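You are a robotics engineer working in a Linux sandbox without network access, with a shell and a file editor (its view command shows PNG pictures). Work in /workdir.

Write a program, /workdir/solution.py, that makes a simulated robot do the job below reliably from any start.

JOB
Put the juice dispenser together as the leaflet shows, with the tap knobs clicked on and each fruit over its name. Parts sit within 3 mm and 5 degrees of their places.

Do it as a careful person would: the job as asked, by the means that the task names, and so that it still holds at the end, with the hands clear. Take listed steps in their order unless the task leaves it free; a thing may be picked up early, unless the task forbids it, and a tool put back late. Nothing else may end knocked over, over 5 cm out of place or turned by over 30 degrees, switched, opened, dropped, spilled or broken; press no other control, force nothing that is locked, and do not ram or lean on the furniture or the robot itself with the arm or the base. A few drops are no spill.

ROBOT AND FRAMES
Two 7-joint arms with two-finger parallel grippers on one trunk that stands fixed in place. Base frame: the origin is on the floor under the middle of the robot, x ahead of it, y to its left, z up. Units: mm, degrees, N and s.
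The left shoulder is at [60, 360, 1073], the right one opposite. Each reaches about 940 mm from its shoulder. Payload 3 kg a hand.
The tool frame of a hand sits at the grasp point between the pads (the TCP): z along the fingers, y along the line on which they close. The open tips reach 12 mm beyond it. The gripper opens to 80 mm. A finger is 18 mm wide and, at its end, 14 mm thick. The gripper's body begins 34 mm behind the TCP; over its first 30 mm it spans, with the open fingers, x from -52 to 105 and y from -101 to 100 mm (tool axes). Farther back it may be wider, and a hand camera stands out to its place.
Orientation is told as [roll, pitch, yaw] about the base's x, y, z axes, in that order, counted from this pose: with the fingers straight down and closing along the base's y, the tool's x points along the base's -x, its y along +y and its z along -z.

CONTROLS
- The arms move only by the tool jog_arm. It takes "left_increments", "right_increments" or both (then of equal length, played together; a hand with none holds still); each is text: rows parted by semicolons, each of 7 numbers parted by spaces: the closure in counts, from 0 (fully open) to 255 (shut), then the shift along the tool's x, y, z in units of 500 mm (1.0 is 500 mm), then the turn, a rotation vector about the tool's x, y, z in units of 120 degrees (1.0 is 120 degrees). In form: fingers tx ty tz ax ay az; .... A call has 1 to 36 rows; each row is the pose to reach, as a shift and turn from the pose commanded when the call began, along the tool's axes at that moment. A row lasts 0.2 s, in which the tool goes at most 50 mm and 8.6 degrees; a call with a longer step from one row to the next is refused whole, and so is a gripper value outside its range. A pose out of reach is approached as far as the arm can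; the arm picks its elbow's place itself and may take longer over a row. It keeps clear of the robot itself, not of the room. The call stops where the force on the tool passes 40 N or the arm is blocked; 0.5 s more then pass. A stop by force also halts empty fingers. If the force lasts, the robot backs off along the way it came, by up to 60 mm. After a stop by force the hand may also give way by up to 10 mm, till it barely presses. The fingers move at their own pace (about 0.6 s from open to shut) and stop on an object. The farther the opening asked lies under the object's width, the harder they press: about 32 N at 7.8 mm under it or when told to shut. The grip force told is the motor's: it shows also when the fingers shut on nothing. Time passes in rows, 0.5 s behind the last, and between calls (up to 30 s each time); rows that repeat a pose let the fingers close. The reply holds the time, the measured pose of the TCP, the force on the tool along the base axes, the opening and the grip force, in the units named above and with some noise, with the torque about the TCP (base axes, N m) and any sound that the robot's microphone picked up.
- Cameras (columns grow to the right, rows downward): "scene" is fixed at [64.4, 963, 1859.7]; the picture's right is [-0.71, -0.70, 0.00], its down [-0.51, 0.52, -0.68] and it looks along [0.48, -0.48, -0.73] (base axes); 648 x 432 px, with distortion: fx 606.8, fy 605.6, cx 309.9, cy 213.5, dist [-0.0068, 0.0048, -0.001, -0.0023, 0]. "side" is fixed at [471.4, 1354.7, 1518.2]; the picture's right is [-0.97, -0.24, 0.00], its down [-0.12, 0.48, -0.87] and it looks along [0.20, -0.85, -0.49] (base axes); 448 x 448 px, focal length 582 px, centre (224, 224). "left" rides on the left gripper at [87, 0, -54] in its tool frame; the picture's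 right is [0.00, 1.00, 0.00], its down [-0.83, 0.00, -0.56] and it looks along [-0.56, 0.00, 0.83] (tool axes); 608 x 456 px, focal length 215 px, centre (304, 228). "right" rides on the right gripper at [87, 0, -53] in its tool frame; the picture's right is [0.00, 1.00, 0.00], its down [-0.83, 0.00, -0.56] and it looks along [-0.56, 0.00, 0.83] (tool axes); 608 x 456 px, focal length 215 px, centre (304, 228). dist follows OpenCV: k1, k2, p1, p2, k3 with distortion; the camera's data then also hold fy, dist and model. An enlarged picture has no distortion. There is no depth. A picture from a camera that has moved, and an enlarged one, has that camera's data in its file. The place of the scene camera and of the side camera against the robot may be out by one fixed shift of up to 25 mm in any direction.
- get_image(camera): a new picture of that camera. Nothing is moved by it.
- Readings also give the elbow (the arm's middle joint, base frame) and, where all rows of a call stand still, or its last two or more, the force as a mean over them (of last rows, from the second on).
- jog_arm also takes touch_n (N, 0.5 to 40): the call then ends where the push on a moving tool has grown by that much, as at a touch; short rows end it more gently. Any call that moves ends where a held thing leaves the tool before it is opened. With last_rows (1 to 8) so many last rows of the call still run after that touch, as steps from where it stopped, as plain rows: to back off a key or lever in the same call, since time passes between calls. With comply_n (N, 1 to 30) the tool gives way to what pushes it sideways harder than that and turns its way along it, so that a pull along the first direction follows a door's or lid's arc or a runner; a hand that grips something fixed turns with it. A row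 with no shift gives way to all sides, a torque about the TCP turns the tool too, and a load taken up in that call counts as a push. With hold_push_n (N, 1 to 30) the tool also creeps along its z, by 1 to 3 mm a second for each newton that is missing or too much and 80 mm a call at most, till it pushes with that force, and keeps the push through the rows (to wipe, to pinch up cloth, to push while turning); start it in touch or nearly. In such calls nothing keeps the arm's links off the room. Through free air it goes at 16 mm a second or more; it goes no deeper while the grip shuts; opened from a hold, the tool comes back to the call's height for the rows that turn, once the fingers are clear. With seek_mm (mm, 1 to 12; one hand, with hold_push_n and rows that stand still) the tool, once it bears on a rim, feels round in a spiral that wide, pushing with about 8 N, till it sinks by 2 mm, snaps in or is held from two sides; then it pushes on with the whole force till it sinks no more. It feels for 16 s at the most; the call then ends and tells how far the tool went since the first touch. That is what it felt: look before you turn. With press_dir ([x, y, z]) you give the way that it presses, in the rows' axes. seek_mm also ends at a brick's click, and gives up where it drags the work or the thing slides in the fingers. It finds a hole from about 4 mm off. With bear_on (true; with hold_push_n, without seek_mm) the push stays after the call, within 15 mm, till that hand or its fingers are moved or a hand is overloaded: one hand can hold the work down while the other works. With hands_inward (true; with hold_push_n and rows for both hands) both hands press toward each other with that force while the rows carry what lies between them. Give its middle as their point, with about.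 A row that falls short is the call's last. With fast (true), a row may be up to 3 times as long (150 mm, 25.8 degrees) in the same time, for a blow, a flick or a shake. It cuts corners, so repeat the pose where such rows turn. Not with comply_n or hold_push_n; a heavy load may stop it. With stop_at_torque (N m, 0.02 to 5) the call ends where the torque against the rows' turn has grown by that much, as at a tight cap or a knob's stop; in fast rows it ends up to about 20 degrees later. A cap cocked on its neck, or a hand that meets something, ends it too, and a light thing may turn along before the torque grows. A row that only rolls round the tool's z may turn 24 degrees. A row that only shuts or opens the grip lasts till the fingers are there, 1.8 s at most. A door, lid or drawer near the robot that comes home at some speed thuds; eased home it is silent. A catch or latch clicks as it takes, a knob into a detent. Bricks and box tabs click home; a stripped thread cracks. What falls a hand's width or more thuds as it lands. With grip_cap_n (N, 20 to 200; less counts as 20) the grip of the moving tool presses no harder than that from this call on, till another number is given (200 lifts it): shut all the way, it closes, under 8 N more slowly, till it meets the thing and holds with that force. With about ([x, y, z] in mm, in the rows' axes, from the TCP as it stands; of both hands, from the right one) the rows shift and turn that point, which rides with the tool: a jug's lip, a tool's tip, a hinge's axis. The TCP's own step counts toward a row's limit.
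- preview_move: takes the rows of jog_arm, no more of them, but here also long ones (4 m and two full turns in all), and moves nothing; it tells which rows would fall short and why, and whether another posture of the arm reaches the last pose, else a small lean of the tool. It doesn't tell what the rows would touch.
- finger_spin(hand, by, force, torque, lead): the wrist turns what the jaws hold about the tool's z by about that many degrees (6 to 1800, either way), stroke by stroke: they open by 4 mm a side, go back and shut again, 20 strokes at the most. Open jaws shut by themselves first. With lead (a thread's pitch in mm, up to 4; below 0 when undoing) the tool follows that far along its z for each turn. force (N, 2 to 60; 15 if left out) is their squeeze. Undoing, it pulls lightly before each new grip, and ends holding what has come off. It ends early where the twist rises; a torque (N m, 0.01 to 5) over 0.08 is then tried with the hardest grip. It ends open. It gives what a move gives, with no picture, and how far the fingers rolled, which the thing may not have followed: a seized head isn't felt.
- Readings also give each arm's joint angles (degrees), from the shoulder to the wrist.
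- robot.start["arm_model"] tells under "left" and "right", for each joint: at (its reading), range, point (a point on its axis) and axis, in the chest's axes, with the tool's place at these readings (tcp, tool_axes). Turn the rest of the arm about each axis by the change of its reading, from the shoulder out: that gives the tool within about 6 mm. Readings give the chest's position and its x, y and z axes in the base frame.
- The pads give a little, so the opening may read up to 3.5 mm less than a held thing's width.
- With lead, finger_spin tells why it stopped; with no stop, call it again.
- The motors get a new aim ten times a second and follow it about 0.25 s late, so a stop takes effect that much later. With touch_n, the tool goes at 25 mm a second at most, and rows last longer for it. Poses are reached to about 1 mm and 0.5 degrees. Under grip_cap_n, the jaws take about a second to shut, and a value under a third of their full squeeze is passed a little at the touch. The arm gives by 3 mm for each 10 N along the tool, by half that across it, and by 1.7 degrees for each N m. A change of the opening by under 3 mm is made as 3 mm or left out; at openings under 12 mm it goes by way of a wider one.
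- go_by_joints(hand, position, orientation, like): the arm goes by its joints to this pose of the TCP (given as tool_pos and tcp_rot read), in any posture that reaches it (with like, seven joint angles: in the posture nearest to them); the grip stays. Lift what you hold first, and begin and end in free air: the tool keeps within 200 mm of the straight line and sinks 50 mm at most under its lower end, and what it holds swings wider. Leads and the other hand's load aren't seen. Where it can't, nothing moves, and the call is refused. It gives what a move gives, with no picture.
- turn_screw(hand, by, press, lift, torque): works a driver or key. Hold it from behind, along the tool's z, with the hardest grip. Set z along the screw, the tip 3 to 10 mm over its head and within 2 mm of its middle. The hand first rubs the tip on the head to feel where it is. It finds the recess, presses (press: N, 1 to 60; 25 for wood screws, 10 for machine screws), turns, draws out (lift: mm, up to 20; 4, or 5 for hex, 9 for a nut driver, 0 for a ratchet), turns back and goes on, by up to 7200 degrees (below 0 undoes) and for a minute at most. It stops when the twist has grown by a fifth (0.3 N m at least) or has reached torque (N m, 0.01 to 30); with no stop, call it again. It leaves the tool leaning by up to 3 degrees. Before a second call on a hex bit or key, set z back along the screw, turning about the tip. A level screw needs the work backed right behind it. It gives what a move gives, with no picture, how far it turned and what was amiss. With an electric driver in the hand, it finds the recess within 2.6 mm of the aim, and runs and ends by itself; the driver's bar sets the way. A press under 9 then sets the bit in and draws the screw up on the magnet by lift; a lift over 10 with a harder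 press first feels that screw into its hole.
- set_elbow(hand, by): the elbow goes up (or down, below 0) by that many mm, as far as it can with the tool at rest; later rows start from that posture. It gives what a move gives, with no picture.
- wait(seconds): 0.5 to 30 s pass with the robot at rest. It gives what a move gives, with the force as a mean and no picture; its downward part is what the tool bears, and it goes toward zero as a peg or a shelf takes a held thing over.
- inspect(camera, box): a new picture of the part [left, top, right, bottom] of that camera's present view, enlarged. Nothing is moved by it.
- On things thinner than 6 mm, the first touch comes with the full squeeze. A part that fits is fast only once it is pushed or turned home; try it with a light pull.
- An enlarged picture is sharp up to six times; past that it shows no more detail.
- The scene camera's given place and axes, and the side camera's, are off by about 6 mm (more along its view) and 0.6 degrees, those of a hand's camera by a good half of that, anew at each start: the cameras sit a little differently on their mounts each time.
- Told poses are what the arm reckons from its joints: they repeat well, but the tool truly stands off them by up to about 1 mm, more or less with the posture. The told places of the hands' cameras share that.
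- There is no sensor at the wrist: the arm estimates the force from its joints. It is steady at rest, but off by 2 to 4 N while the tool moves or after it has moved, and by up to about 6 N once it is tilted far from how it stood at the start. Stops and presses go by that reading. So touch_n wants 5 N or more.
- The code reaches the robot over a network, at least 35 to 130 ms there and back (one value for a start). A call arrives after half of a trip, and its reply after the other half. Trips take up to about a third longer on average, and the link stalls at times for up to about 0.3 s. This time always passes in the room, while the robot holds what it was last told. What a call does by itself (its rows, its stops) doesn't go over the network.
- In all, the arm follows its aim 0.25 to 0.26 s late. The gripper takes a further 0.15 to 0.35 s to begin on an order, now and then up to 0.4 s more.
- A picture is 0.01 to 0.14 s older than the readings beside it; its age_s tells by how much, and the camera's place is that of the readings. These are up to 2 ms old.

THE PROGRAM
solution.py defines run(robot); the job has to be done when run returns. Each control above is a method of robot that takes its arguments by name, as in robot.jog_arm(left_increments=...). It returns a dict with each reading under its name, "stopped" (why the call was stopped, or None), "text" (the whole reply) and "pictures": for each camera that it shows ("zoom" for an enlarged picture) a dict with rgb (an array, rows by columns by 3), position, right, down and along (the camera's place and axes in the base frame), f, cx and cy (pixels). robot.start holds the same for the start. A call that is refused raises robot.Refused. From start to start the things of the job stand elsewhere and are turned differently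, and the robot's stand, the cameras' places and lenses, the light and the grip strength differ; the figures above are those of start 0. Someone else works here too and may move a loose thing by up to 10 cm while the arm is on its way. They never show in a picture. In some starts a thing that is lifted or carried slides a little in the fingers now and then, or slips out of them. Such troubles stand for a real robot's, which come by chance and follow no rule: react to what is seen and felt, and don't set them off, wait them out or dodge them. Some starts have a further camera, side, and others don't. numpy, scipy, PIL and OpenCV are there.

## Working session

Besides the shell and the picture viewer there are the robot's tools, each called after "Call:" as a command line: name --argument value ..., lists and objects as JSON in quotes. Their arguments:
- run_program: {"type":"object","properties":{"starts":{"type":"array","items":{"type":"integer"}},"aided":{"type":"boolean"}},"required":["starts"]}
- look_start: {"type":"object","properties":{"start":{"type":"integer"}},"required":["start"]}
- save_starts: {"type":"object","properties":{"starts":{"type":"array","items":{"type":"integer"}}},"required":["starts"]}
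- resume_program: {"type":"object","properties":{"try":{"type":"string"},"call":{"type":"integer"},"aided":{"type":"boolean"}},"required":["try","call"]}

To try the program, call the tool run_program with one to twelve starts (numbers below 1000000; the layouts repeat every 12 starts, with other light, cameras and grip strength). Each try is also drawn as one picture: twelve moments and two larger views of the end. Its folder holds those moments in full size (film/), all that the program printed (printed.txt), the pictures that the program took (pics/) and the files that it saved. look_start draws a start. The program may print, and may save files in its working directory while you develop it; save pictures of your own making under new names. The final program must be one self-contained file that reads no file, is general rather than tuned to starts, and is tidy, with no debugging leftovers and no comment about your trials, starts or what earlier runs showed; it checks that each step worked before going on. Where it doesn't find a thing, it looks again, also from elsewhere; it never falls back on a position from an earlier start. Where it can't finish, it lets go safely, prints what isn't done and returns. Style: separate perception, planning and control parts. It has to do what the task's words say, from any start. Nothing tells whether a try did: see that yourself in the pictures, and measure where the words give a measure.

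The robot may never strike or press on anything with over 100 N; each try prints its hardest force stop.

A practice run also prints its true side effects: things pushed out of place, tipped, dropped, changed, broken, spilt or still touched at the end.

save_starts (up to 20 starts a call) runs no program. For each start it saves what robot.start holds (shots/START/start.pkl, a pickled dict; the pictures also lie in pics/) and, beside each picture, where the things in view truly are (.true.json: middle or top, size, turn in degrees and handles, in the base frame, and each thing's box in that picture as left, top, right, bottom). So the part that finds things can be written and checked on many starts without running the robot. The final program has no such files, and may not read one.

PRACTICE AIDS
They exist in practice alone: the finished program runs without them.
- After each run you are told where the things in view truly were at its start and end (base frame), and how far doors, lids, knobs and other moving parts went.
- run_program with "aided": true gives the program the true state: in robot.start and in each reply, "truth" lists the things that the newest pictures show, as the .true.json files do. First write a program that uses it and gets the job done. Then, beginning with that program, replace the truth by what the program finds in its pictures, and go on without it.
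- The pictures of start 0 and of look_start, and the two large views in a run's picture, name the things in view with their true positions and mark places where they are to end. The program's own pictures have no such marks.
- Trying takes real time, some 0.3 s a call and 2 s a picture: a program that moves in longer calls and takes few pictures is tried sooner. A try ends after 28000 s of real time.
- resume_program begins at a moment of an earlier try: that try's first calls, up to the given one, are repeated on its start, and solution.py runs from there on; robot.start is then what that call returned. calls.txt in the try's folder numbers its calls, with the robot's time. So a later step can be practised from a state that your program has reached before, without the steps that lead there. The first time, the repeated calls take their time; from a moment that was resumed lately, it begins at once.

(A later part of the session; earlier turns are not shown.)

```bash
cd /workdir && cat dev/src/40_finding.py
```

```text
# ======================================================================================
# Perception: calibration and finding things
# ======================================================================================


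def blobs(mask, count):
    """Centres and areas of the largest patches of a mask."""
    closed = cv2.morphologyEx(mask.astype(np.uint8), cv2.MORPH_CLOSE, np.ones((3, 3), np.uint8))
    contours, _ = cv2.findContours(closed, cv2.RETR_EXTERNAL, cv2.CHAIN_APPROX_SIMPLE)
    moments = sorted((cv2.moments(cv2.convexHull(c)) for c in contours), key=lambda m: -m["m00"])
    return [np.array([m["m10"], m["m01"]]) / m["m00"] for m in moments[:count] if m["m00"] > 30]


def fit_base(view, guess):
    pose = scan(view, BASE.shape, guess, [20, 20, 0, 0, 0, 0])
    for reach in (8, 2):
        pose = fit([view], BASE.shape, pose, [20, 20, 20, 1, 1, 3], reach)
    return pose, Outline(view, BASE.shape, pose).support()


def find_base(view):
    """The base's pose and the side (+1: left) of its mango label, or None; found by its two labels."""
    for mango, lime in itertools.product(blobs(view.mask("orange"), 2), blobs(view.mask("green"), 2)):
        ends = view.on_level([mango, lime], view.eye[2] - 1) - view.eye
        ends *= 2 * STATION / np.linalg.norm(ends[0] - ends[1])
        inward = np.cross(ends[0] - ends[1], UP)
        side = int(np.sign(inward @ ends[0]))
        axes = turn("z", azimuth(side * inward))
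        origin = view.eye + ends.mean(0) - axes @ [LABEL_MIDDLE[0], 0, LABEL_MIDDLE[1]]
        pose, support = fit_base(view, make_pose(origin, axes))
        if support > 0.55:
            return make_pose(pose[:3, 3], turn("z", azimuth(pose[:3, 0]))), side
    return None


def calibrate(camera, base_views, pad_views, guess):
    """Set a camera's mount and grey from views of the base and of its own pads; give the base's pose."""
    fits = [(view, *fit_base(view, guess)) for view in base_views]
    sightings = [(view.tool, inverse(view.pose) @ pose) for view, pose, support in fits if support > 0.55]
    if len(sightings) < 3:
        return None
    frame = guess @ make_pose(BASE.shape.middle)
    noise = np.r_[[0.4] * 3, [np.radians(0.1)] * 3]

    def solve(freedom):
        start = camera.mount

        def unpack(x):
            return nudged(start, x[:6], np.eye(4)), nudged(guess, np.r_[x[6:9], 0, 0, x[9]], frame)

        def errors(x):
            mount, base = unpack(x)
            misses = [difference(tool @ mount @ seen, base, frame) / noise for tool, seen in sightings]
            return np.r_[np.ravel(misses), x[:3] / freedom]

        camera.mount, base = unpack(least_squares(errors, np.zeros(10), x_scale="jac").x)
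        return base

    solve(freedom=10.0)
    tool = pad_views[0].tool
    for reach in (3, 1):
        pads = fit(pad_views, PADS, tool, [3, 3, 3, 0, 0, 0], reach, frame=tool)
        camera.mount = shifted(camera.mount, -to_local(tool, pads[:3, 3]))
    if min(Outline(view, PADS, view.tool).support() for view in pad_views) < 0.6:
        return None
    base = solve(freedom=0.01)
    sole = to_world(base, lattice(np.linspace(-150, -100, 6), np.linspace(-25, 25, 6), [6]))
    camera.grey = np.median(sample(base_views[0].rgb, [base_views[0].project(sole)])[0], axis=0)
    return base


def resting_poses(kind):
    """The ways in which a thing may be found on the table, as poses over the origin."""
    return [make_pose([0, 0, kind.stand])]


@lru_cache(maxsize=None)
def probes(kind):
    """A few points in the body of a thing, at which its colour is looked for."""
    points = []
    for solid in kind.shape.solids:
        inner = lattice(*np.linspace(solid.low, solid.high, 24)[1:-1].T)
        depth = -solid.distance(inner)
        inner = inner[(depth > min(1.5, 0.6 * depth.max())) & (inner[:, 2] > kind.stand)]
        count = max(60 // len(kind.shape.solids), 6)
        points.append(np.random.default_rng(0).choice(inner, count))
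    return np.vstack(points)


def likeness(view, kind, pose, blockers):
    """How well (0 to 1) a thing at this pose agrees with the picture, and how much of it is in sight."""
    points = to_world(pose, probes(kind))
    points = points[view.covers(view.project(points)) & ~view.hidden(points, blockers)]
    if len(points) < 5:
        return 0.0, 0.0
    colour = sample(view.mask(kind.colour), [view.project(points)]).mean()
    outline = Outline(view, kind.shape, pose, blockers)
    return outline.support() * min(1.0, colour / 0.55), outline.shown


def settle(view, kind, guess, blockers, reach):
    """The pose near a guess at which a resting thing shows in the picture."""
    turnable = kind.period > 0 or not is_upright(guess)
    if kind is BOWL:
        turnable = Outline(view, TAP, guess, blockers).shown > 0.6
    frame = make_pose(to_world(guess, [0, 0, kind.shape.middle[2]]))
    shape = GRID_FRAME if kind is GRID else kind.shape
    pose = scan(view, shape, guess, [reach, reach, 0, 0, 0, 14 * turnable], blockers, frame)
    return fit([view], kind.shape, pose, [5, 5, 0, 0, 0, 10 * turnable], 2, blockers)


def centred(grip, hold):
    """A part's pose in the tool frame once the closing jaws have pushed it to their middle."""
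    aside = to_world(grip, [0, 0, hold.tip + PAD_HALF_WIDTH])[1]
    return shifted(grip, [0, np.sign(aside) * hold.aside - aside, 0])


def find_in_hand(view, load, width):
    """The held part's pose in the tool frame, or None; it can slide and turn between the pads."""
    shape, frame = load.kind.shape, view.tool @ make_pose([0, 0, PAD_MIDDLE])
    if load.kind.soft:
        shape = Squashed(shape, load.grip[1, :3], width / load.hold.width)
    best, best_support = None, 0.15
    for across, along, pivot in ((0, 0.5, 0), (0, 10, 20), (8, 10, 20)):
        pose = scan(view, shape, view.tool @ load.grip, [across, 0, along, 0, pivot, 0], frame=frame)
        pose = fit([view], shape, pose, [0.1 + across / 4, 0.1, 2, 0.2, 0.3 + pivot / 5, 0.2], 1.5, frame=frame)
        support = Outline(view, shape, pose).support()
        log("    hand", round(support, 2), brief(inverse(view.tool) @ pose, load.grip))  # DEV
        if support > best_support + 0.1:
            best, best_support = inverse(view.tool) @ pose, support
    return best


def free_mask(view, kind, things):
    """Pixels of a thing's colour that are not accounted for by the hand or by known things."""
    mask = view.mask(kind.colour)
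    rivals = [(t.kind.shape, t.pose) for t in things if kind.colour not in VIVID or t.kind is kind]
    for shape, pose in rivals + [(jaws_shape(view.opening), view.tool)]:
        for solid in shape.solids:
            corners = to_world(pose, solid.skin(15))
            if getattr(solid, "opaque", True) or kind.colour == "white":
                hull = cv2.convexHull(np.clip(view.project(corners), -2e4, 2e4).astype(np.int32))
                cv2.fillConvexPoly(mask, hull, 0)
    return mask


def colour_seeds(view, kind, rest, mask, count):
    """Poses at which a thing resting that way would cover a patch of its colour."""
    middle = to_world(rest, kind.shape.middle)
    scale = view.focal / max(view.eye[2] - middle[2], 100.0)
    around = cv2.blur(mask, (int(1.6 * kind.shape.span * scale) | 1,) * 2)
    step = max(1, int(scale * max(2.0, kind.shape.span / 30)))
    pixels = np.argwhere(around[::step, ::step] > 0.03)[:, ::-1] * step
    places = view.on_level(pixels, middle[2])
    near = np.linalg.norm(places - view.eye, axis=1) < 600
    pixels, places = pixels[near][:32000], places[near][:32000]
    if not len(pixels):
        return []
    period = kind.period if abs(rest[2, 2]) > 0.99 else 360
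    turns = [make_pose(axes=turn("z", yaw)) @ shifted(rest, -middle) for yaw in np.arange(0, max(period, 1), 12)]
    cover = np.array([sample(mask, view.project(places[:, None] + to_world(pose, probes(kind)))).mean(1)
                      for pose in turns])
    merit = np.where(cover.max(0) > 0.4, cover.max(0) - 0.7 * around[pixels[:, 1], pixels[:, 0]], 0)
    seeds = []
    while len(seeds) < count and merit.max() > 0.25:
        best = merit.argmax()
        seeds.append(shifted(turns[cover[:, best].argmax()], places[best]))
        merit[np.linalg.norm(places - places[best], axis=1) < 0.5 * kind.shape.span] = 0
    return seeds


def circle_centres(view, radius, level, count):
    """The likeliest centres of level circles of this radius and height, by the votes of all edges."""
    pixels = np.argwhere(np.linalg.norm(view.grain, axis=2) > 0.3)[:, ::-1]
    angles = np.radians(azimuth(view.grain[pixels[:, 1], pixels[:, 0]].T)) / 2
    points = view.on_level(pixels, level)
    along = unit(view.on_level(pixels + np.c_[-np.sin(angles), np.cos(angles)], level) - points)
    spokes, bins = radius * np.cross(along, UP), np.arange(-450, 451, 3)
    votes = np.histogram2d(*(np.vstack([points + spokes, points - spokes]) - view.eye).T[:2], bins)[0]
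    votes = cv2.GaussianBlur(votes, (0, 0), 1.5) - cv2.GaussianBlur(votes, (0, 0), 5)
    peaks = sorted(np.argwhere(votes == cv2.dilate(votes, np.ones((9, 9)))), key=lambda peak: -votes[tuple(peak)])
    return [view.eye[:2] + bins[peak] + 1.5 for peak in peaks[:count]]


def bowl_seeds(view, table):
    """Poses at which a rim shows, each turned to where a tap shows beside it."""
    seeds = []
    for centre in circle_centres(view, 59.3, table + 123.3, 4):
        turns = [make_pose([*centre, table], turn("z", yaw)) for yaw in range(0, 360, 30)]
        turns = [scan(view, TAP, pose, [4, 0, 0, 0, 0, 16], frame=pose) for pose in turns]
        outlines = [Outline(view, TAP, fit([view], TAP, pose, [2, 2, 0, 0, 0, 0], 2)) for pose in turns]
        seeds += [pose for pose, outline in zip(turns, outlines) if outline.support() * outline.shown > 0.6]
    return seeds


class Scene:
    """What stands where. The base sets the table's level and the places of the parts."""

    FOUND = {BEARING: 0.8, PADDLE: 0.56}
    STILL_THERE = 0.42

    def __init__(self, base_pose):
        self.base = base_pose
        self.table = base_pose[2, 3]
        self.things = [Thing(BASE, base_pose, fixed=True)]

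    def seat(self, kind, station):
        return self.base @ make_pose(np.add(kind.seat, [0, station * STATION, 0]))

    def of(self, kind):
        return [thing for thing in self.things if thing.kind is kind]

    def missing(self):
        return [kind for kind in SEARCH_ORDER if len(self.of(kind)) < kind.count]

    def blockers(self, near, but=None):
        return [(thing.kind.shape, thing.pose) for thing in self.things if thing is not but
                and np.linalg.norm(thing.middle[:2] - near[:2]) < 60 + thing.kind.shape.span]

    def track(self, view, thing, reach):
        """Bring a thing's pose up to date; False if the picture shows that it has gone."""
        blockers = self.blockers(thing.middle, thing)
        pose = settle(view, thing.kind, thing.pose, blockers, reach)
        log("    likeness", thing.kind.name, np.round(likeness(view, thing.kind, pose, blockers), 2), brief(pose, thing.pose))  # DEV
        if likeness(view, thing.kind, pose, blockers)[0] < self.STILL_THERE:
            return False
        thing.pose = pose
        return True

    def forget(self, thing):
        self.things.remove(thing)

    def refresh(self, view, search=True):
        """Check the loose things in a picture and look for missing ones; True if any has moved."""
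        moved = False
        for thing in [thing for thing in self.things if not thing.fixed]:
            before, blockers = thing.pose, self.blockers(thing.middle, thing)
            blockers += [(BOWL_HULL, bowl.pose) for bowl in self.of(BOWL) if bowl is not thing]
            if view.scale(thing.middle) < 1 or Outline(view, thing.kind.shape, before, blockers).shown < 0.7:
                continue
            if not self.track(view, thing, 5):
                log("  gone", thing.kind.name, thing.middle)  # DEV
                self.forget(thing)
                moved = True
            elif np.linalg.norm(thing.pose[:3, 3] - before[:3, 3]) < 4:
                thing.pose = before
        if search or moved:
            for kind in self.missing():
                self.search(view, kind)
        return moved

    def drift(self, view, kind, seat, held):
        """How the surroundings of a seat show shifted in a view, through the arm's own small errors."""
        blockers = self.blockers(seat[:3, 3], self.things[0]) + [held]
        base = fit([view], BASE.shape, self.base, [1.5, 1.5, 0.05, 0, 0, 0.3], 2.5, blockers, seat)
        drift = base @ inverse(self.base)
        log("  base drift", brief(drift @ seat, seat), round(Outline(view, BASE.shape, base, blockers).support(), 2))  # DEV
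        carriers = [thing for thing in self.of(CARRIERS.get(kind)) if thing.fixed]
        if not carriers:
            return drift
        carrier = min(carriers, key=lambda thing: np.linalg.norm(thing.middle - seat[:3, 3]))
        blockers = self.blockers(seat[:3, 3], carrier) + [held]
        pose = fit([view], carrier.kind.shape, drift @ carrier.pose, [1, 1, 0, 0, 0, 0], 2, blockers, seat)
        return pose @ inverse(carrier.pose)

    def gap(self, view, kind, seat):
        """How far above its seat a part shows, or None if it does not show there."""
        blockers = self.blockers(seat[:3, 3])
        give = 0.3 if kind.tight else 2
        poses = [fit([view], kind.shape, shifted(seat, gap * UP), [give, give, 1, 2, 2, 0], 2, blockers)
                 for gap in range(0, kind.entry + 4 if kind.tight else 1, 4)]
        poses.append(settle(view, kind, seat, blockers, 1 + give))
        gaps = np.array([pose[2, 3] - seat[2, 3] for pose in poses]) * kind.tight
        supports = np.array([Outline(view, kind.shape, pose, blockers).support() for pose in poses])
        log("  seat", np.round(gaps, 1), np.round(supports, 2))  # DEV
        merits = supports - 0.1 * (gaps > 3)
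        return gaps[merits.argmax()] if merits.max() > 0.48 else None

    def seeds(self, view, kind):
        """Rough poses at which a thing of this kind may be."""
        if kind is BOWL:
            return bowl_seeds(view, self.table)
        mask = free_mask(view, kind, self.things)
        seeds = [block.pose @ make_pose([x, 0, kind.stand]) for block in self.of(BLOCK) for x in (-22, 22)
                 if kind.stand]
        for rest in resting_poses(kind):
            seeds += colour_seeds(view, kind, shifted(rest, self.table * UP), mask, 4)
        return seeds

    def search(self, view, kind):
        """Add the best match for a thing of this kind in the picture, if there is a good one."""
        best, best_merit = None, self.FOUND.get(kind, 0.62)
        for seed in self.seeds(view, kind):
            blockers = self.blockers(seed[:3, 3])
            if Outline(view, kind.shape, seed, blockers).shown < 0.35:
                continue
            thing = Thing(kind, settle(view, kind, seed, blockers, 4 + kind.shape.span / 12))
            merit, shown = likeness(view, kind, thing.pose, blockers)
            merit *= min(1.0, shown / (0.4 if kind.stand else 0.65))
            if merit > best_merit and not self.overlaps(thing):
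                best, best_merit = thing, merit
        if best:
            best.merit = best_merit  # DEV
            self.things.append(best)
        return best

    def overlaps(self, thing):
        """Whether a thing would stand in the room that another one takes up."""
        for other in self.things:
            middle = to_local(other.pose, thing.middle)
            in_block = BLOCK in (other.kind, thing.kind) and (other.kind.stand or thing.kind.stand)
            if not in_block and other.kind.shape.distance(middle[None])[0] < 15 \
                    and np.all((middle > other.kind.shape.low) & (middle < other.kind.shape.high)):
                return True
        return False
```

```bash
cd /workdir && cat dev/src/50_planning.py
```

```text
# ======================================================================================
# Planning. A stance is the tool's x, y, z, heading, lean and roll: the camera lies toward the
# heading, and the fingers lean that way. The heading is not wrapped, as the wrist has stops.
# ======================================================================================

FLIP = np.diag([1.0, -1.0, -1.0])
LEANS = (-20, -10, 0, 12, 22, 30, 38, 44, 50)
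HEADING_STEP = 15
PLAY_COSTS = ((7.0, 0.0), (4.0, 1.0))
SURVEY_SPOTS = [[(55, 340), (-110, 340)], [(-110, 500), (55, 480), (-130, 220), (80, 220), (-130, 60)]]
UPPER_ARM, FOREARM, FOREARM_KINK = 326.6, 392.8, 12.1
EASY_STRETCH, FULL_STRETCH = 660.0, 708.0
REST_JOINTS = [-25, 15, 0, 98, 0, 66]


def shoulder(side):
    return np.array([60.0, 360.0 * side, 1073.0])


def tool_pose(stance):
    return make_pose(stance[:3], turn("ZYX", [stance[3], -stance[4], stance[5]]) @ FLIP)


def stance_of(pose, side):
    heading, pitch, roll = Rotation.from_matrix(pose[:3, :3] @ FLIP).as_euler("ZYX", degrees=True)
    midway = azimuth(pose[:3, 3] - shoulder(side)) + 135 * side
    return np.r_[pose[:3, 3], midway + wrap(heading - midway), -pitch, roll]


def raised(stance, height):
    return stance + [0, 0, height, 0, 0, 0]


def wrist_of(pose, side):
    """Where the wrist joint is, and the way from the last link's axis to it."""
    along = pose[:3, 2]
    link = pose[:3, 3] - 207 * along
    way = unit(np.cross(along, np.cross(shoulder(side) - link, along)))
    return link + 88 * way, way


def stretch(stance, side):
    return np.linalg.norm(wrist_of(tool_pose(stance), side)[0] - shoulder(side))


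def strain(stance, side):
    """How awkward a stance is for an arm; infinite if it is out of reach."""
    pose = tool_pose(stance)
    wrist, way = wrist_of(pose, side)
    outward = wrist - shoulder(side)
    length = np.linalg.norm(outward)
    if length > FULL_STRETCH or abs(stance[4]) > 65 or abs(stance[5]) > 25:
        return np.inf
    heading = side * (stance[3] - azimuth(stance[:3] - shoulder(side)))
    twist = abs(heading - 135 + wrap(side * azimuth(way @ pose[:3, :3]) - heading + 180))
    droop = np.degrees(np.arccos((length ** 2 + FOREARM ** 2 - UPPER_ARM ** 2) / (2 * length * FOREARM)))
    bend = angle_between(pose[:3, 2], outward) - droop - FOREARM_KINK
    swing = 90 - angle_between(np.cross(pose[:3, 2], outward), UP)
    if twist > 153 or bend < -24:
        return np.inf
    excesses = [(length - EASY_STRETCH) / 25, (twist - 138) / 12, (5 - bend) / 15, abs(swing) / (16 + max(bend, 0) / 2)]
    return (np.maximum(excesses, 0) ** 2).sum()


def drawn_in(stance, side, limit):
    """The stance moved toward the shoulder until the arm is stretched no farther than the limit."""
    stance = np.array(stance, float)
    while stretch(stance, side) > limit:
        stance[:2] += 5 * unit(shoulder(side)[:2] - stance[:2])
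    return stance


def lookout(eye, heading, lean, side):
    """The stance that puts the hand's camera at the eye point, or as near to it as is easy."""
    stance = np.r_[0, 0, 0, heading, lean, 0]
    return drawn_in(np.r_[eye - to_world(tool_pose(stance), NOMINAL_MOUNT[:3, 3]), stance[3:]], side, 690)


def rest_stance(stance, side):
    return np.array([650, 635 * side, 1080, side * np.clip(side * stance[3], 45, 200), 0, 0])


@lru_cache(maxsize=None)
def hand_points(opening):
    return np.vstack([solid.skin(4 if solid.high[2] > -30 else 7 if solid.high[2] > -65 else 14)
                      for solid in hand_shape(opening).solids])


class Relief:
    """The heights of all that stands on the table: what a hand must clear on its way up and down."""

    CELL, CELLS = 1.5, 1100
    ROOM_COSTS = ((18, 0.0), (10, 0.4), (6, 1.2), (3, 3.0), (1, 7.0))
    TRAVEL_ROOM, WRIST_RADIUS = 24, 66

    def __init__(self, scene, without=None):
        self.corner = scene.base[:2, 3] - self.CELL * self.CELLS / 2
        self.heights = np.full((self.CELLS, self.CELLS), scene.table, np.float32)
        for thing in scene.things:
            if thing is not without:
                points = to_world(thing.pose, thing.kind.shape.skin(1.4))
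                np.maximum.at(self.heights, self.cells(points), points[:, 2])
        self.widened = {}

    def cells(self, points):
        return tuple(np.clip((points[:, :2] - self.corner) / self.CELL + 0.5, 0, self.CELLS - 1).astype(int).T)

    def depth(self, points, room):
        """How far the points must rise to clear everything within room mm beside them."""
        if room not in self.widened:
            disc = cv2.getStructuringElement(cv2.MORPH_ELLIPSE, (2 * round(room / self.CELL) + 1,) * 2)
            self.widened[room] = cv2.dilate(self.heights, disc)
        return (self.widened[room][self.cells(points)] - points[:, 2]).max()

    def wrist_depth(self, pose, side):
        return self.depth(wrist_of(pose, side)[0][None], self.WRIST_RADIUS) + self.WRIST_RADIUS

    def crowding(self, pose, opening):
        """The cost of a tight passage straight down to this tool pose; infinite if there is none."""
        local = hand_points(opening)
        points, body = to_world(pose, local), local[:, 2:] < -20
        for room, cost in self.ROOM_COSTS:
            if self.depth(points - UP * body * min(room - 1, 5), room) < 0.3:
                return cost
        return np.inf

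    def route(self, start, end, side, load=None):
        """Stances that take a hand, with its load, up, across and down again."""
        points = np.vstack([hand_points(FULL_OPENING), hand_points(20)])
        if load:
            points = np.vstack([points, to_world(load.grip, load.kind.shape.skin(6))])
        count = int(max(np.linalg.norm(end[:2] - start[:2]) / 30, np.linalg.norm(end[3:] - start[3:]) / 7.5)) + 2
        limit = max(685, stretch(start, side), stretch(end, side))
        stances = np.array([drawn_in(stance, side, limit) for stance in np.linspace(start, end, count)])
        poses = [tool_pose(stance) for stance in stances]
        rise = [max(self.depth(to_world(pose, points), self.TRAVEL_ROOM) + 18, 0) for pose in poses]
        levels = np.pad(stances[:, 2] + rise, 1, mode="edge")
        levels = np.max([levels[:-2], levels[1:-1], levels[2:]], axis=0)
        stances[:, 2] = np.minimum(np.maximum.accumulate(levels), np.maximum.accumulate(levels[::-1])[::-1])
        return [*stances, end]


def grasps(kind, pose, hold):
    """Tool poses at which the jaws, closing level, can take a thing that rests at this pose."""
    if not is_upright(pose):
        headings = azimuth(pose[:3, 2]) + np.array([0, 180])
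    else:
        headings = azimuth(pose[:3, 0]) + np.arange(0, 360, kind.period % 360 or HEADING_STEP)
    offsets = set(itertools.product((hold.along, -hold.along), (hold.aside, -hold.aside), [0]))
    for heading, lean, offset in itertools.product(headings, LEANS, offsets):
        axes = tool_pose([0, 0, 0, heading, lean, 0])[:3, :3]
        above_tips = PAD_HALF_WIDTH * (abs(axes[2, 0]) + abs(axes[2, 2]))
        pads = to_world(pose, [0, 0, hold.tip + above_tips]) + turn("z", heading) @ offset
        yield make_pose(pads - PAD_MIDDLE * axes[:, 2], axes)


def placings(kind, grip, seat):
    """Tool poses that bring a part, held at the pose grip in the tool frame, to its seat."""
    start = 0 if kind.period else -azimuth((seat @ inverse(grip))[:3, 1])
    for yaw in start + np.arange(0, 360, kind.period or HEADING_STEP):
        yield seat @ make_pose(axes=turn("z", yaw)) @ inverse(grip)


def corner_first(tool, kind, seat):
    """Tool poses that lead a box into a loose, sharp-edged socket: by a corner, then a side, then all of it.

    The tool pose given is the one at the seat. Sideways strokes push the socket into line on the way.
    """
    corner = seat @ make_pose(kind.shape.low + kind.entry * UP)
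    steps = [(2.5, 2.5, 4, 7, -4.5), (2.5, 2.5, -3, 7, -4.5), (-1.5, 2.5, -3, 7, -4.5), (-1.5, 2.5, -3, 7, 0),
             (2.5, 2.5, -3, 7, 0), (1.5, -2, -3, 7, 0), (1.5, -1.7, -4, 0, 0), (0, 0, -5, 0, 0)]
    return [nudged(shifted(tool, kind.entry * UP), np.r_[step[:3], np.radians(step[3:]), 0], corner) for step in steps]


@dataclass(order=True)
class Access:
    """A stance at a part, how far the jaws may open there, and how awkward it is."""

    cost: float
    stance: np.ndarray = field(compare=False)
    opening: float = field(compare=False)


@dataclass
class Move:
    cost: float
    side: int
    hold: Hold
    pick: Access
    place: Access


class Planner:
    """Chooses how to take one thing and how to put it down."""

    def __init__(self, scene, kind, without=None):
        self.kind, self.relief = kind, Relief(scene, without)
        self.rated = {}

    def access(self, pose, side, hold):
        """Rate a tool pose together with the way down to it."""
        key = side, hold.width, *np.round(pose[:3, 3]), *np.round(pose[:3, :2] * 50).ravel()
        if key not in self.rated:
            stance = stance_of(pose, side)
            cost = max(strain(stance, side), strain(raised(stance, 110), side))
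            cost += max(self.relief.wrist_depth(pose, side), 0) / 3
            options = [Access(cost + extra + self.relief.crowding(pose, hold.opening(play)), stance, hold.opening(play))
                       for play, extra in PLAY_COSTS if cost < np.inf]
            self.rated[key] = min(options, default=Access(np.inf, stance, 0))
        return self.rated[key]

    def twisting(self, pose, side, hold, seat):
        """Rate a tool pose at a seat together with the twist that the part gets there."""
        options = [self.access(spun(pose, seat[:3, 3], way * self.kind.twist), side, hold) for way in (0, 1, -1)]
        return replace(options[0], cost=np.mean([option.cost for option in options]))

    def best_of(self, poses, seat, hold, side, heading):
        """The least awkward of these tool poses at a seat, for a hand that comes with this heading."""
        options = [self.twisting(pose, side, hold, seat) for pose in poses]
        return min(replace(option, cost=option.cost + ((option.stance[3] - heading) / 110) ** 2) for option in options)

    def moves(self, pose, seat):
        """The ways to take the thing from this pose to the seat, best first."""
        moves = []
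        palm = hand_points(0)[hand_points(0)[:, 2] <= -34]
        for hold, side in itertools.product(self.kind.holds, (1, -1)):
            for tool in grasps(self.kind, pose, hold):
                pick, grip = self.access(tool, side, hold), inverse(tool) @ pose
                if pick.cost < np.inf and self.kind.shape.distance(to_local(grip, palm)).min() > 3:
                    place = self.best_of(placings(self.kind, grip, seat), seat, hold, side, pick.stance[3])
                    crossing = max(-side * pick.stance[1], -side * place.stance[1], 0) / 80
                    cost = hold.cost + pick.cost + place.cost + crossing + ((pick.stance[4] - 22) / 40) ** 2
                    moves.append(Move(cost, side, hold, pick, place))
        return sorted((move for move in moves if move.cost < np.inf), key=lambda move: move.cost)
```

```bash
cd /workdir && cat dev/src/60_control.py; cat dev/src/90_dev.py; cat build.py
```

```text
# ======================================================================================
# Control
# ======================================================================================


class Trouble(Exception):
    """A step did not work; the job takes stock and tries it again."""


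class Dropped(Trouble):
    """The part is no longer between the fingers."""


class Arm:
    """One arm with its gripper and camera. The correction takes its told poses into the scene's frame."""

    ZERO_AXES = np.diag([-1.0, 1.0, -1.0])
    STIFFNESS = 1.7
    ROWS_PER_CALL = 22

    def __init__(self, robot, name, side):
        self.robot, self.name, self.side = robot, name, side
        self.camera, self.correction = Camera(), np.eye(4)
        self.opening, self.load = FULL_OPENING, None
        self.read(robot.start)
        self.aim = self.pose

    def read(self, reply):
        axes = turn("xyz", reply[f"{self.name}_tcp_rot"]) @ self.ZERO_AXES
        self.told = make_pose(reply[f"{self.name}_tool_pos"], axes)
        self.force = np.array(reply[f"{self.name}_ft_force"], float)
        self.width, self.joints = reply[f"{self.name}_width"], reply[f"{self.name}_joint angles"]

    @property
    def pose(self):
        return self.correction @ self.told

    @property
    def stance(self):
        return stance_of(self.pose, self.side)

    @property
    def load_pose(self):
        return self.pose @ self.load.grip

    @property
    def contorted(self):
        return abs(self.joints[2]) > 60 or abs(self.joints[4]) > 110

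    def rows(self, poses, origin):
        steps = [difference(pose, origin, origin) for pose in poses]
        for before, step in zip(steps, steps[1:]):
            if np.linalg.norm(step[3:] - before[3:]) > np.pi:
                step[3:] -= 2 * np.pi * unit(step[3:])
        closure = 255 * (1 - self.opening / FULL_OPENING)
        rows = [np.r_[closure, step[:3] / 500, np.degrees(step[3:]) / 120] for step in steps]
        return {f"{self.name}_increments": ";".join(" ".join(f"{x:.6f}" for x in row) for row in rows)}

    def jog(self, poses, **options):
        """Play one row for each pose; give the reply."""
        reply = self.robot.jog_arm(**self.rows(poses, self.aim), **options)
        self.read(reply)
        self.aim = self.pose if reply["stopped"] else poses[-1]
        if "left the tool" in (reply["stopped"] or ""):
            raise Dropped("it slipped out of the fingers")
        return reply

    def can_follow(self, *legs):
        """Whether the arm keeps within its reach along these lists of stances."""
        stances = [stance for leg in legs for stance in leg[::-(len(leg) // 16 + 1)][::-1]]
        return "fall short" not in self.robot.preview_move(**self.rows(map(tool_pose, stances), self.pose))["text"]

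    def untwist(self):
        """At the resting place, undo a swing of the elbow or a flip of the wrist."""
        if max(abs(self.joints[2]), abs(self.joints[4])) > 35:
            log("  untwist", np.round(self.joints))  # DEV
            angles = Rotation.from_matrix(self.told[:3, :3] @ self.ZERO_AXES).as_euler("xyz", degrees=True)
            plain = [*REST_JOINTS, float(self.side * self.stance[3] + REST_JOINTS[0] - 180)]
            self.read(self.robot.go_by_joints(hand=self.name, position=self.told[:3, 3].tolist(),
                                              orientation=angles.tolist(), like=plain))
            self.aim = self.pose
            log("  ->", np.round(self.joints))  # DEV

    def follow(self, stances, pace=40):
        """Move through free air by way of the stances, at up to pace mm a row."""
        path = [self.stance]
        path[0][3] = stances[0][3] + wrap(path[0][3] - stances[0][3])
        for stance in stances:
            change = np.abs(stance - path[-1])
            count = int(max(np.linalg.norm(change[:3]) / pace, (np.hypot(*change[3:5]) + change[5]) / 7.8)) + 1
            path.extend(np.linspace(path[-1], stance, count + 1)[1:])
        self.aim = self.pose
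        for first in range(1, len(path), self.ROWS_PER_CALL):
            stopped = self.jog([tool_pose(stance) for stance in path[first:first + self.ROWS_PER_CALL]])["stopped"]
            if stopped:
                raise Trouble(f"the {self.name} arm was stopped: {stopped}")
            if np.linalg.norm(difference(self.pose, self.aim, self.aim) / [8, 8, 8, 0.1, 0.1, 0.1]) > 1:
                self.aim = self.pose
                raise Trouble(f"the {self.name} arm does not reach there")

    def go(self, stance, pace=25):
        """Move straight to a stance and take out what the arm falls short of it."""
        for _ in range(3):
            miss = difference(self.pose, tool_pose(stance), self.pose)
            if np.linalg.norm(miss[:3]) < 0.45 and np.linalg.norm(miss[3:]) < np.radians(0.3):
                return
            self.follow([stance, stance], pace)
        if np.linalg.norm(self.stance[:3] - stance[:3]) > 2.5:
            raise Trouble(f"the {self.name} arm does not reach there")

    def shift(self, offset, pace, **options):
        """Move the aim by an offset, keeping whatever push the tool already has."""
        count = int(np.linalg.norm(offset) / pace) + 1
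        shares = [*np.arange(1, count + 1) / count, 1, 1]
        return self.jog([shifted(self.aim, share * np.asarray(offset)) for share in shares], **options)

    def wriggle(self, drop, angle):
        """Lower the aim while twisting the load to and fro about the vertical."""
        shares = np.linspace(0, 1, 4 * int(angle // 8) + 5)[1:]
        angles = np.interp(shares, [0, 0.25, 0.75, 1], [0, angle, -angle, 0])
        rows = [shifted(spun(self.aim, self.load_pose[:3, 3], a), -s * drop * UP) for s, a in zip(shares, angles)]
        return self.jog(rows + rows[-1:])

    def feel_along(self, poses):
        """Move slowly through the poses, resting at each; False if the tool meets something."""
        rows = []
        for start, end in zip([self.aim, *poses], poses):
            rows += [nudged(start, share * difference(end, start, start), start) for share in (0.35, 0.7, 1, 1)]
        return not self.jog(rows, touch_n=9)["stopped"]

    def lower(self, level, pace=5):
        """Go down to a level, or until the tool touches something; give the height that is left."""
        self.shift((level - self.aim[2, 3]) * UP, pace, touch_n=7)
        return self.pose[2, 3] - level

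    def press(self, level, beyond, force, at_rest):
        """Push the load down to a level and a little beyond, up to a force; True if something snapped.

        Twisting it while it is short of the level lets a tight part slide under a lighter push.
        """
        last_gap = np.inf
        for _ in range(40):
            push, gap = self.force[2] - at_rest, self.pose[2, 3] - level
            log("    push", np.round(self.pose[:3, 3], 1), np.round(self.force - at_rest * UP), self.width)  # DEV
            twist = self.load.kind.twist if gap > 1.5 else 0
            if gap < -beyond or (push >= force - 2 and (not twist or gap > last_gap - 0.4)):
                break
            drop = np.clip(min((force - push) / self.STIFFNESS, gap + beyond + 1), 0, 5)
            reply, last_gap = self.wriggle(drop, twist), gap
            if "snap" in reply["text"] or "click" in reply["text"]:
                return True
            if reply["stopped"]:
                break
        return False

    def relax(self):
        """Take the push off the tool where it stands."""
        self.shift(self.pose[:3, 3] - self.aim[:3, 3], 8)

    def set_jaws(self, opening):
        """Open or close the jaws; a soft part that gives way is wrongly told to have left them."""
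        self.opening = opening
        with contextlib.suppress(Dropped):
            self.jog([self.aim] * 3)

    def look(self, points=None):
        """A view from the hand's camera: all of it, or enlarged around the points."""
        if points is None:
            picture = self.robot.get_image(camera=self.name)["pictures"][self.name]
        else:
            box = zoom_box(to_local(self.pose @ self.camera.mount, points))
            picture = self.robot.inspect(camera=self.name, box=box)["pictures"]["zoom"]
        view = View(picture, self.camera, self.told[:3, 3], self.width)
        view.tool = self.correction @ view.tool
        note_view(view)  # DEV
        return view
import pickle, time
np.set_printoptions(precision=2, suppress=True, linewidth=190)
REC = None


def log(*a):
    if REC:
        print(f"{REC.t:6.0f}", *a, file=REC.file)


def brief(pose, ref):
    d = difference(pose, ref, make_pose(ref[:3, 3]))
    return "d" + str(np.round(d[:3], 1)) + " r" + str(np.round(np.degrees(d[3:]), 1))


def truth_error(kind, pose, fresh=None):
    """truth minus pose"""
    key = {"lime": "topper", "mango": "topper"}.get(kind.name, kind.name.split()[-1])
    pts = to_world(pose, kind.shape.skin(3.))
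    mid = to_world(pose, kind.shape.middle)
    c = [t for t in (REC.truth or []) if t["name"].endswith(key)]
    if not c:
        return ""
    t = min(c, key=lambda t: np.linalg.norm(np.array(t["centre"]) - mid))
    if np.linalg.norm(np.array(t["centre"])[:2] - mid[:2]) > 120 and key in ("topper", "piston"):
        return ""
    return f"| truth {np.round(np.r_[t['centre'][:2] - mid[:2], t['foot_top_z'][0] - pts[:, 2].min()], 1)} tilt {t['tilt']} yaw {t['yaw']}"


def note_view(view):
    if not REC:
        return
    j = REC.job
    d = dict(tool=view.tool, mount=view.camera.mount, grey=view.camera.grey, opening=view.opening, picture=REC.picture,
             things=[(t.kind.name, t.pose, t.fixed) for t in j.scene.things] if j.scene else [],
             held=next(((a.load.kind.name, a.load.grip) for a in j.arms.values() if a.load), None), truth=REC.truth)
    pickle.dump(d, REC.views)
    REC.views.flush()
    log("  #", REC.count)
    REC.count += 1


class Recorder:
    def __init__(self, robot):
        global REC
        REC = self
        self.robot, self.start, self.Refused = robot, robot.start, robot.Refused
        self.file = open("log.txt", "w", buffering=1)
        self.views = open("views.pkl", "wb")
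        self.t, self.count, self.truth = 0, 0, None

    def __getattr__(self, name):
        def call(**kw):
            r = getattr(self.robot, name)(**kw)
            self.t = r.get("time", self.t)
            self.truth = r.get("truth") or self.truth
            for k, p in (r.get("pictures") or {}).items():
                self.picture = dict(p, rgb=cv2.imencode(".png", p["rgb"])[1])
            if name == "jog_arm":
                extra = [l for l in r["text"].split("\n") if not l.startswith(("left_", "right_", "chest", "time", "stops so", "left joints", "right joints"))]
                if extra or r["stopped"]:
                    log("    !", str(r["stopped"])[:100], str(extra)[:200])
            if name == "preview_move" and "fall short" in r["text"]:
                log("    preview:", r["text"][:260].replace("\n", " "))
            return r
        return call
import glob,sys
final=len(sys.argv)>1 and sys.argv[1]=='final'
parts=[open(f).read().strip('\n') for f in sorted(glob.glob('/workdir/dev/src/*.py')) if not(final and '90_' in f)]
s='\n\n\n'.join(parts)+'\n'
if final: s=''.join(l for l in s.splitlines(True) if '# DEV' not in l)
for f in sys.argv[1:]:
    if f.endswith('.py'): s+='\n\n'+open(f).read()
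open('/workdir/solution.py','w').write(s);compile(s,'solution.py','exec');print(s.count('\n'),'lines')
```

```bash
cd /workdir && cat dev/src/70_job.py
```

```text
# ======================================================================================
# The job
# ======================================================================================


class Job:
    ATTEMPTS = 6
    HIGH_HOVER, LOW_HOVER, SEAT_HOVER = 160.0, 17.0, 22.0
    SEATED = 2.2

    def __init__(self, robot):
        self.robot = robot
        self.arms = {1: Arm(robot, "left", 1), -1: Arm(robot, "right", -1)}
        self.scene = None
        self.steps = []

    def run(self):
        mango_side = self.get_bearings()
        self.steps = [(kind, station) for kind in LEAFLET for station in (1, -1)]
        self.steps += [(MANGO, mango_side), (LIME, -mango_side)]
        self.survey()
        while self.steps:
            self.do_step(*self.steps[0])
            self.steps.pop(0)
        for arm in self.arms.values():
            self.park(arm)

    # Getting about

    def travel(self, arm, stance):
        """Bring a hand, with what it holds, over everything to a stance."""
        if self.scene is None:
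            return arm.follow([arm.stance, stance])
        arm.follow(Relief(self.scene).route(arm.stance, stance, arm.side, arm.load), 32 if arm.load else 45)

    def park(self, arm):
        stance = rest_stance(arm.stance, arm.side)
        if np.linalg.norm(arm.stance[:3] - stance[:3]) > 20:
            self.travel(arm, stance)
            log("  parked", arm.side, np.round(arm.joints))  # DEV
            arm.untwist()

    def use(self, side):
        """The arm of that side in a plain posture, with the other one out of its way."""
        self.park(self.arms[-side])
        if self.arms[side].contorted:
            self.park(self.arms[side])
        return self.arms[side]

    # Looking round

    def get_bearings(self):
        """Find the base and calibrate both hands on it; give the side of the mango label."""
        guess, mango_side = self.look_for_base()
        bases = {side: self.calibrate(self.use(side), guess) for side in self.arms}
        self.scene = Scene(nudged(bases[1], difference(bases[-1], bases[1], bases[1]) / 2, bases[1]))
        for side, arm in self.arms.items():
            arm.correction = self.scene.base @ inverse(bases[side])
            log("base", side, bases[side][:3, 3], round(azimuth(bases[side][:3, 0]), 2), arm.camera.grey)  # DEV
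        return mango_side

    def look_for_base(self):
        for side, y in ((1, 170), (-1, -120), (1, 420), (-1, -380)):
            arm = self.use(side)
            self.travel(arm, lookout([450, y, 1080], 180 * side, -10, side))
            found = find_base(arm.look())
            if found:
                return found
        raise Trouble("the dispenser's base is nowhere to be seen")

    def calibrate(self, arm, guess):
        side = arm.side
        outward = azimuth(to_world(guess, [0, 50 * side, 0]) - shoulder(side))
        lookouts = [([-325, 70 * side, 310], 180 * side, -10), ([-165, 210 * side, 370], outward + 100 * side, 5),
                    ([-55, 50 * side, 390], outward, 25)]
        for _ in lookouts:
            base_views, pad_views = [], []
            for eye, heading, lean in lookouts:
                stance = lookout(to_world(guess, eye), heading, lean, side)
                arm.follow([arm.stance, stance, stance])
                base_views.append(arm.look(to_world(guess, BASE.shape.skin(40))))
                pad_views = pad_views or [arm.look(to_world(arm.pose, [[0, y, 0]])) for y in (46, -46)]
            base = calibrate(arm.camera, base_views, pad_views, guess)
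            if base is not None:
                return base
            log("calibration failed")  # DEV
            lookouts = lookouts[1:] + lookouts[:1]
        raise Trouble(f"the {arm.name} camera does not show the base clearly")

    def survey(self, near=None):
        """Look down on the table, place by place, until every part is accounted for."""
        spots = [to_world(self.scene.base, [x, side * y, 0]) for ring in SURVEY_SPOTS for side in (-1, 1)
                 for x, y in ring]
        if near is not None:
            spots = [np.r_[near[:2], self.scene.table]] + sorted(spots, key=lambda spot: np.linalg.norm(spot - near))
        for spot in spots:
            if not self.scene.missing():
                break
            arm = self.use(1 if spot[1] > 0 else -1)
            arm.opening = FULL_OPENING
            stance = lookout(spot + 350 * UP, azimuth(spot - shoulder(arm.side)), 34, arm.side)
            self.travel(arm, stance)
            self.scene.refresh(arm.look(spot + lattice([-150, 150], [-210, 210], [0])))
            log("survey", np.round(spot), "missing", [kind.name for kind in self.scene.missing()])  # DEV

    # One step of the leaflet

    def do_step(self, kind, station):
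        seat = self.scene.seat(kind, station)
        halt = shifted(seat, kind.halt * UP)
        for _ in range(self.ATTEMPTS):
            log("=====", kind.name, station)  # DEV
            try:
                arm = self.fetch(*self.choose(kind, station, halt))
                left_at = self.insert(arm, halt)
                if kind.halt:
                    self.push_on(arm, kind, seat, left_at[2, 3] - seat[2, 3])
                return self.verify(arm, kind, seat)
            except (Trouble, self.robot.Refused) as trouble:
                print(f"{kind.name}: {trouble}")
                log("TROUBLE", trouble)  # DEV
                self.recover(trouble)
        raise Trouble(f"the {kind.name} would not go into its place")

    def choose(self, kind, station, seat):
        """The loose part to take and the move for it."""
        loose = [thing for thing in self.scene.of(kind) if not thing.fixed]
        for thing in sorted(loose, key=lambda thing: -station * thing.pose[1, 3]):
            planner = Planner(self.scene, kind, without=thing)
            for move in planner.moves(thing.pose, seat)[:15]:
                arm, pick, place = self.use(move.side), move.pick.stance, move.place.stance
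                load = Load(kind, move.hold, inverse(tool_pose(pick)) @ thing.pose, thing.pose)
                log("move", move.side, np.round(pick[:5]), np.round(place[3]), round(move.cost, 1), kind.holds.index(move.hold), move.pick.opening)  # DEV
                if arm.can_follow(planner.relief.route(arm.stance, self.high_over(pick), arm.side), [pick],
                                  planner.relief.route(pick, place, arm.side, load)):
                    return thing, move
        raise Trouble("no hand can take it to its place" if loose else "it is nowhere to be seen")

    def high_over(self, stance):
        return raised(stance, max(self.scene.table + self.HIGH_HOVER - stance[2], 70))

    def fetch(self, thing, move):
        """Take up a loose part, looking again from high and from low above it; give the arm that holds it."""
        arm, kind, planned, pick = self.arms[move.side], thing.kind, thing.pose, move.pick.stance
        arm.opening = move.pick.opening
        self.travel(arm, self.high_over(pick))
        if self.scene.refresh(arm.look(thing.middle + lattice([-130, 130], [-130, 130], [0])), search=False):
            raise Trouble("things have been moved")
        clear = to_world(thing.pose, kind.shape.skin(6))[:, 2].max() + 20 - pick[2]
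        arm.go(raised(pick, clear + self.LOW_HOVER))
        if not self.scene.track(arm.look(to_world(thing.pose, kind.shape.corners(12))), thing, 6):
            self.scene.forget(thing)
            raise Trouble("it is no longer where it was")
        pick = stance_of(thing.pose @ inverse(planned) @ tool_pose(pick), arm.side)
        log("  track", brief(thing.pose, planned), truth_error(kind, thing.pose))  # DEV
        arm.go(raised(pick, clear))
        if arm.lower(pick[2]) > 2.5:
            raise Trouble("the fingers met something on the way down")
        self.grip(arm, thing, move.hold, lightly=kind.soft)
        self.scene.forget(thing)
        arm.follow([raised(arm.stance, 42 if kind.stand else 20)], 11)
        return arm

    @staticmethod
    def grip(arm, thing, hold, lightly=False):
        arm.set_jaws(hold.width - 16 if lightly else 0)
        log("  grip", arm.width, np.round(arm.joints))  # DEV
        if not lightly and not max(hold.width - 3.5, hold.width / 3) < arm.width < hold.width + 2.5:
            raise Trouble("the fingers did not close on it")
        arm.load = Load(thing.kind, hold, centred(inverse(arm.pose) @ thing.pose, hold), thing.pose)

    @staticmethod
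    def check_grip(arm):
        """Measure how the part sits in the fingers."""
        load = arm.load
        grip = find_in_hand(arm.look(to_world(arm.load_pose, load.kind.shape.corners(8))), load, arm.width)
        if grip is None:
            raise Dropped("it does not show between the fingers")
        log("  in hand", brief(grip, load.grip), truth_error(load.kind, arm.pose @ grip))  # DEV
        load.grip = grip

    def placing(self, arm, pose):
        load = arm.load
        tools = placings(load.kind, load.grip, pose)
        place = Planner(self.scene, load.kind).best_of(tools, pose, load.hold, arm.side, arm.stance[3])
        if place.cost == np.inf:
            raise Trouble("it sits too badly in the fingers")
        return place

    def insert(self, arm, seat):
        """Bring the held part over its seat, line it up by sight, push it in and let go; give its pose."""
        kind = arm.load.kind
        self.travel(arm, raised(self.placing(arm, seat).stance, kind.entry - kind.halt + self.SEAT_HOVER))
        for nudge in ((0, 0), (0, 0), (1.3, 0), (-1.3, 0), (0, 1.3), (0, -1.3)):
            self.check_grip(arm)
            view = arm.look(seat[:3, 3] + lattice([-100, 100], [-100, 100], [0]))
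            drift = shifted(self.scene.drift(view, kind, seat, (kind.shape, arm.load_pose)), [*nudge, 0])
            log("  drift", brief(drift @ seat, seat))  # DEV
            self.last_drift = drift
            place = self.placing(arm, seat)
            goal = stance_of(drift @ tool_pose(place.stance), arm.side)
            arm.go(raised(goal, kind.entry - kind.halt + 4), 12)
            log("  above", np.round(arm.joints), truth_error(kind, shifted(seat, (kind.entry - kind.halt + 4) * UP)))  # DEV
            if self.push_in(arm, drift @ seat, goal):
                left_at = arm.load_pose
                self.let_go(arm, place.opening)
                return left_at
            arm.follow([raised(arm.stance, 8), raised(goal, kind.entry - kind.halt + self.SEAT_HOVER)], 8)
        raise Trouble("it does not go in")

    def push_in(self, arm, seat, goal):
        kind, level, at_rest = arm.load.kind, goal[2], arm.force[2]
        if kind is GRID and not arm.feel_along(corner_first(tool_pose(goal), kind, seat)):
            return False
        if not kind.soft:
            arm.lower(level, 3)
        return self.push_home(arm, level, at_rest, beyond=0 if kind.halt else 5)

    def push_home(self, arm, level, at_rest, beyond=5):
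        """Press the held part onto its seat; True if it is felt, or for a knob heard, to be there."""
        kind = arm.load.kind
        for force in (kind.press, min(1.5 * kind.press, 36))[:1 + kind.tight]:
            snapped = arm.press(level, beyond, force, at_rest)
            home = snapped if kind is KNOB else -4 < arm.pose[2, 3] - level < self.SEATED
            log("  gap", round(arm.pose[2, 3] - level, 1), snapped)  # DEV
            if home:
                break
        arm.relax()
        return home

    def push_on(self, arm, kind, seat, gap):
        """Take a new grip on a part that stands a gap above its seat, and push it home."""
        hold = kind.holds[0]
        access = Planner(self.scene, kind).best_of(grasps(kind, seat, hold), seat, hold, arm.side, arm.stance[3])
        log("  regrip", np.round(access.stance), round(access.cost, 1), access.opening)  # DEV
        if access.cost == np.inf:
            raise Trouble("there is no room to push it home")
        arm.opening = access.opening
        self.travel(arm, raised(access.stance, gap + 30))
        arm.go(raised(access.stance, gap + 16))
        if arm.lower(access.stance[2] + gap) > 2.5:
            raise Trouble("the fingers met something on the way down")
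        at_rest = arm.force[2]
        self.grip(arm, Thing(kind, shifted(seat, gap * UP)), hold)
        if not self.push_home(arm, access.stance[2], at_rest):
            raise Trouble("it does not go home")
        self.let_go(arm, access.opening)

    @staticmethod
    def let_go(arm, opening):
        arm.set_jaws(opening)
        arm.load = None
        arm.follow([raised(arm.stance, 15), raised(arm.stance, 55)], 16)

    def verify(self, arm, kind, seat):
        """See that the part sits in its place."""
        view = arm.look(to_world(seat, kind.shape.corners(15)))
        gap = self.scene.gap(view, kind, self.last_drift @ seat)
        log("  left d", gap, truth_error(kind, seat))  # DEV
        if gap is None:
            raise Trouble("it does not show in its place")
        self.scene.things.append(Thing(kind, seat, fixed=True))

    def recover(self, trouble):
        """Free the hand, rise, and find out where things are now."""
        arm = max(self.arms.values(), key=lambda a: np.linalg.norm(a.stance[:3] - rest_stance(a.stance, a.side)[:3]))
        if arm.load:
            log("HELD", arm.width, np.round(arm.stance), truth_error(arm.load.kind, arm.load_pose))  # DEV
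        if arm.load and not isinstance(trouble, Dropped):
            stance = self.placing(arm, arm.load.origin).stance
            self.travel(arm, raised(stance, 45))
            arm.go(raised(stance, 40))
            arm.lower(stance[2] - 1)
        self.let_go(arm, min(max(arm.width + 12, arm.opening), FULL_OPENING))
        self.survey(near=arm.stance[:3])
        if self.scene.missing():  # DEV
            raise Trouble("DEV: missing")  # DEV


def run(robot):
    robot = Recorder(robot)  # DEV
    job = Job(robot)
    robot.job = job  # DEV
    try:
        job.run()
    except (Trouble, robot.Refused) as trouble:
        print(f"Stopped: {trouble}.")
        print("Not done:", ", ".join(kind.name for kind, _ in job.steps) or "everything")
```

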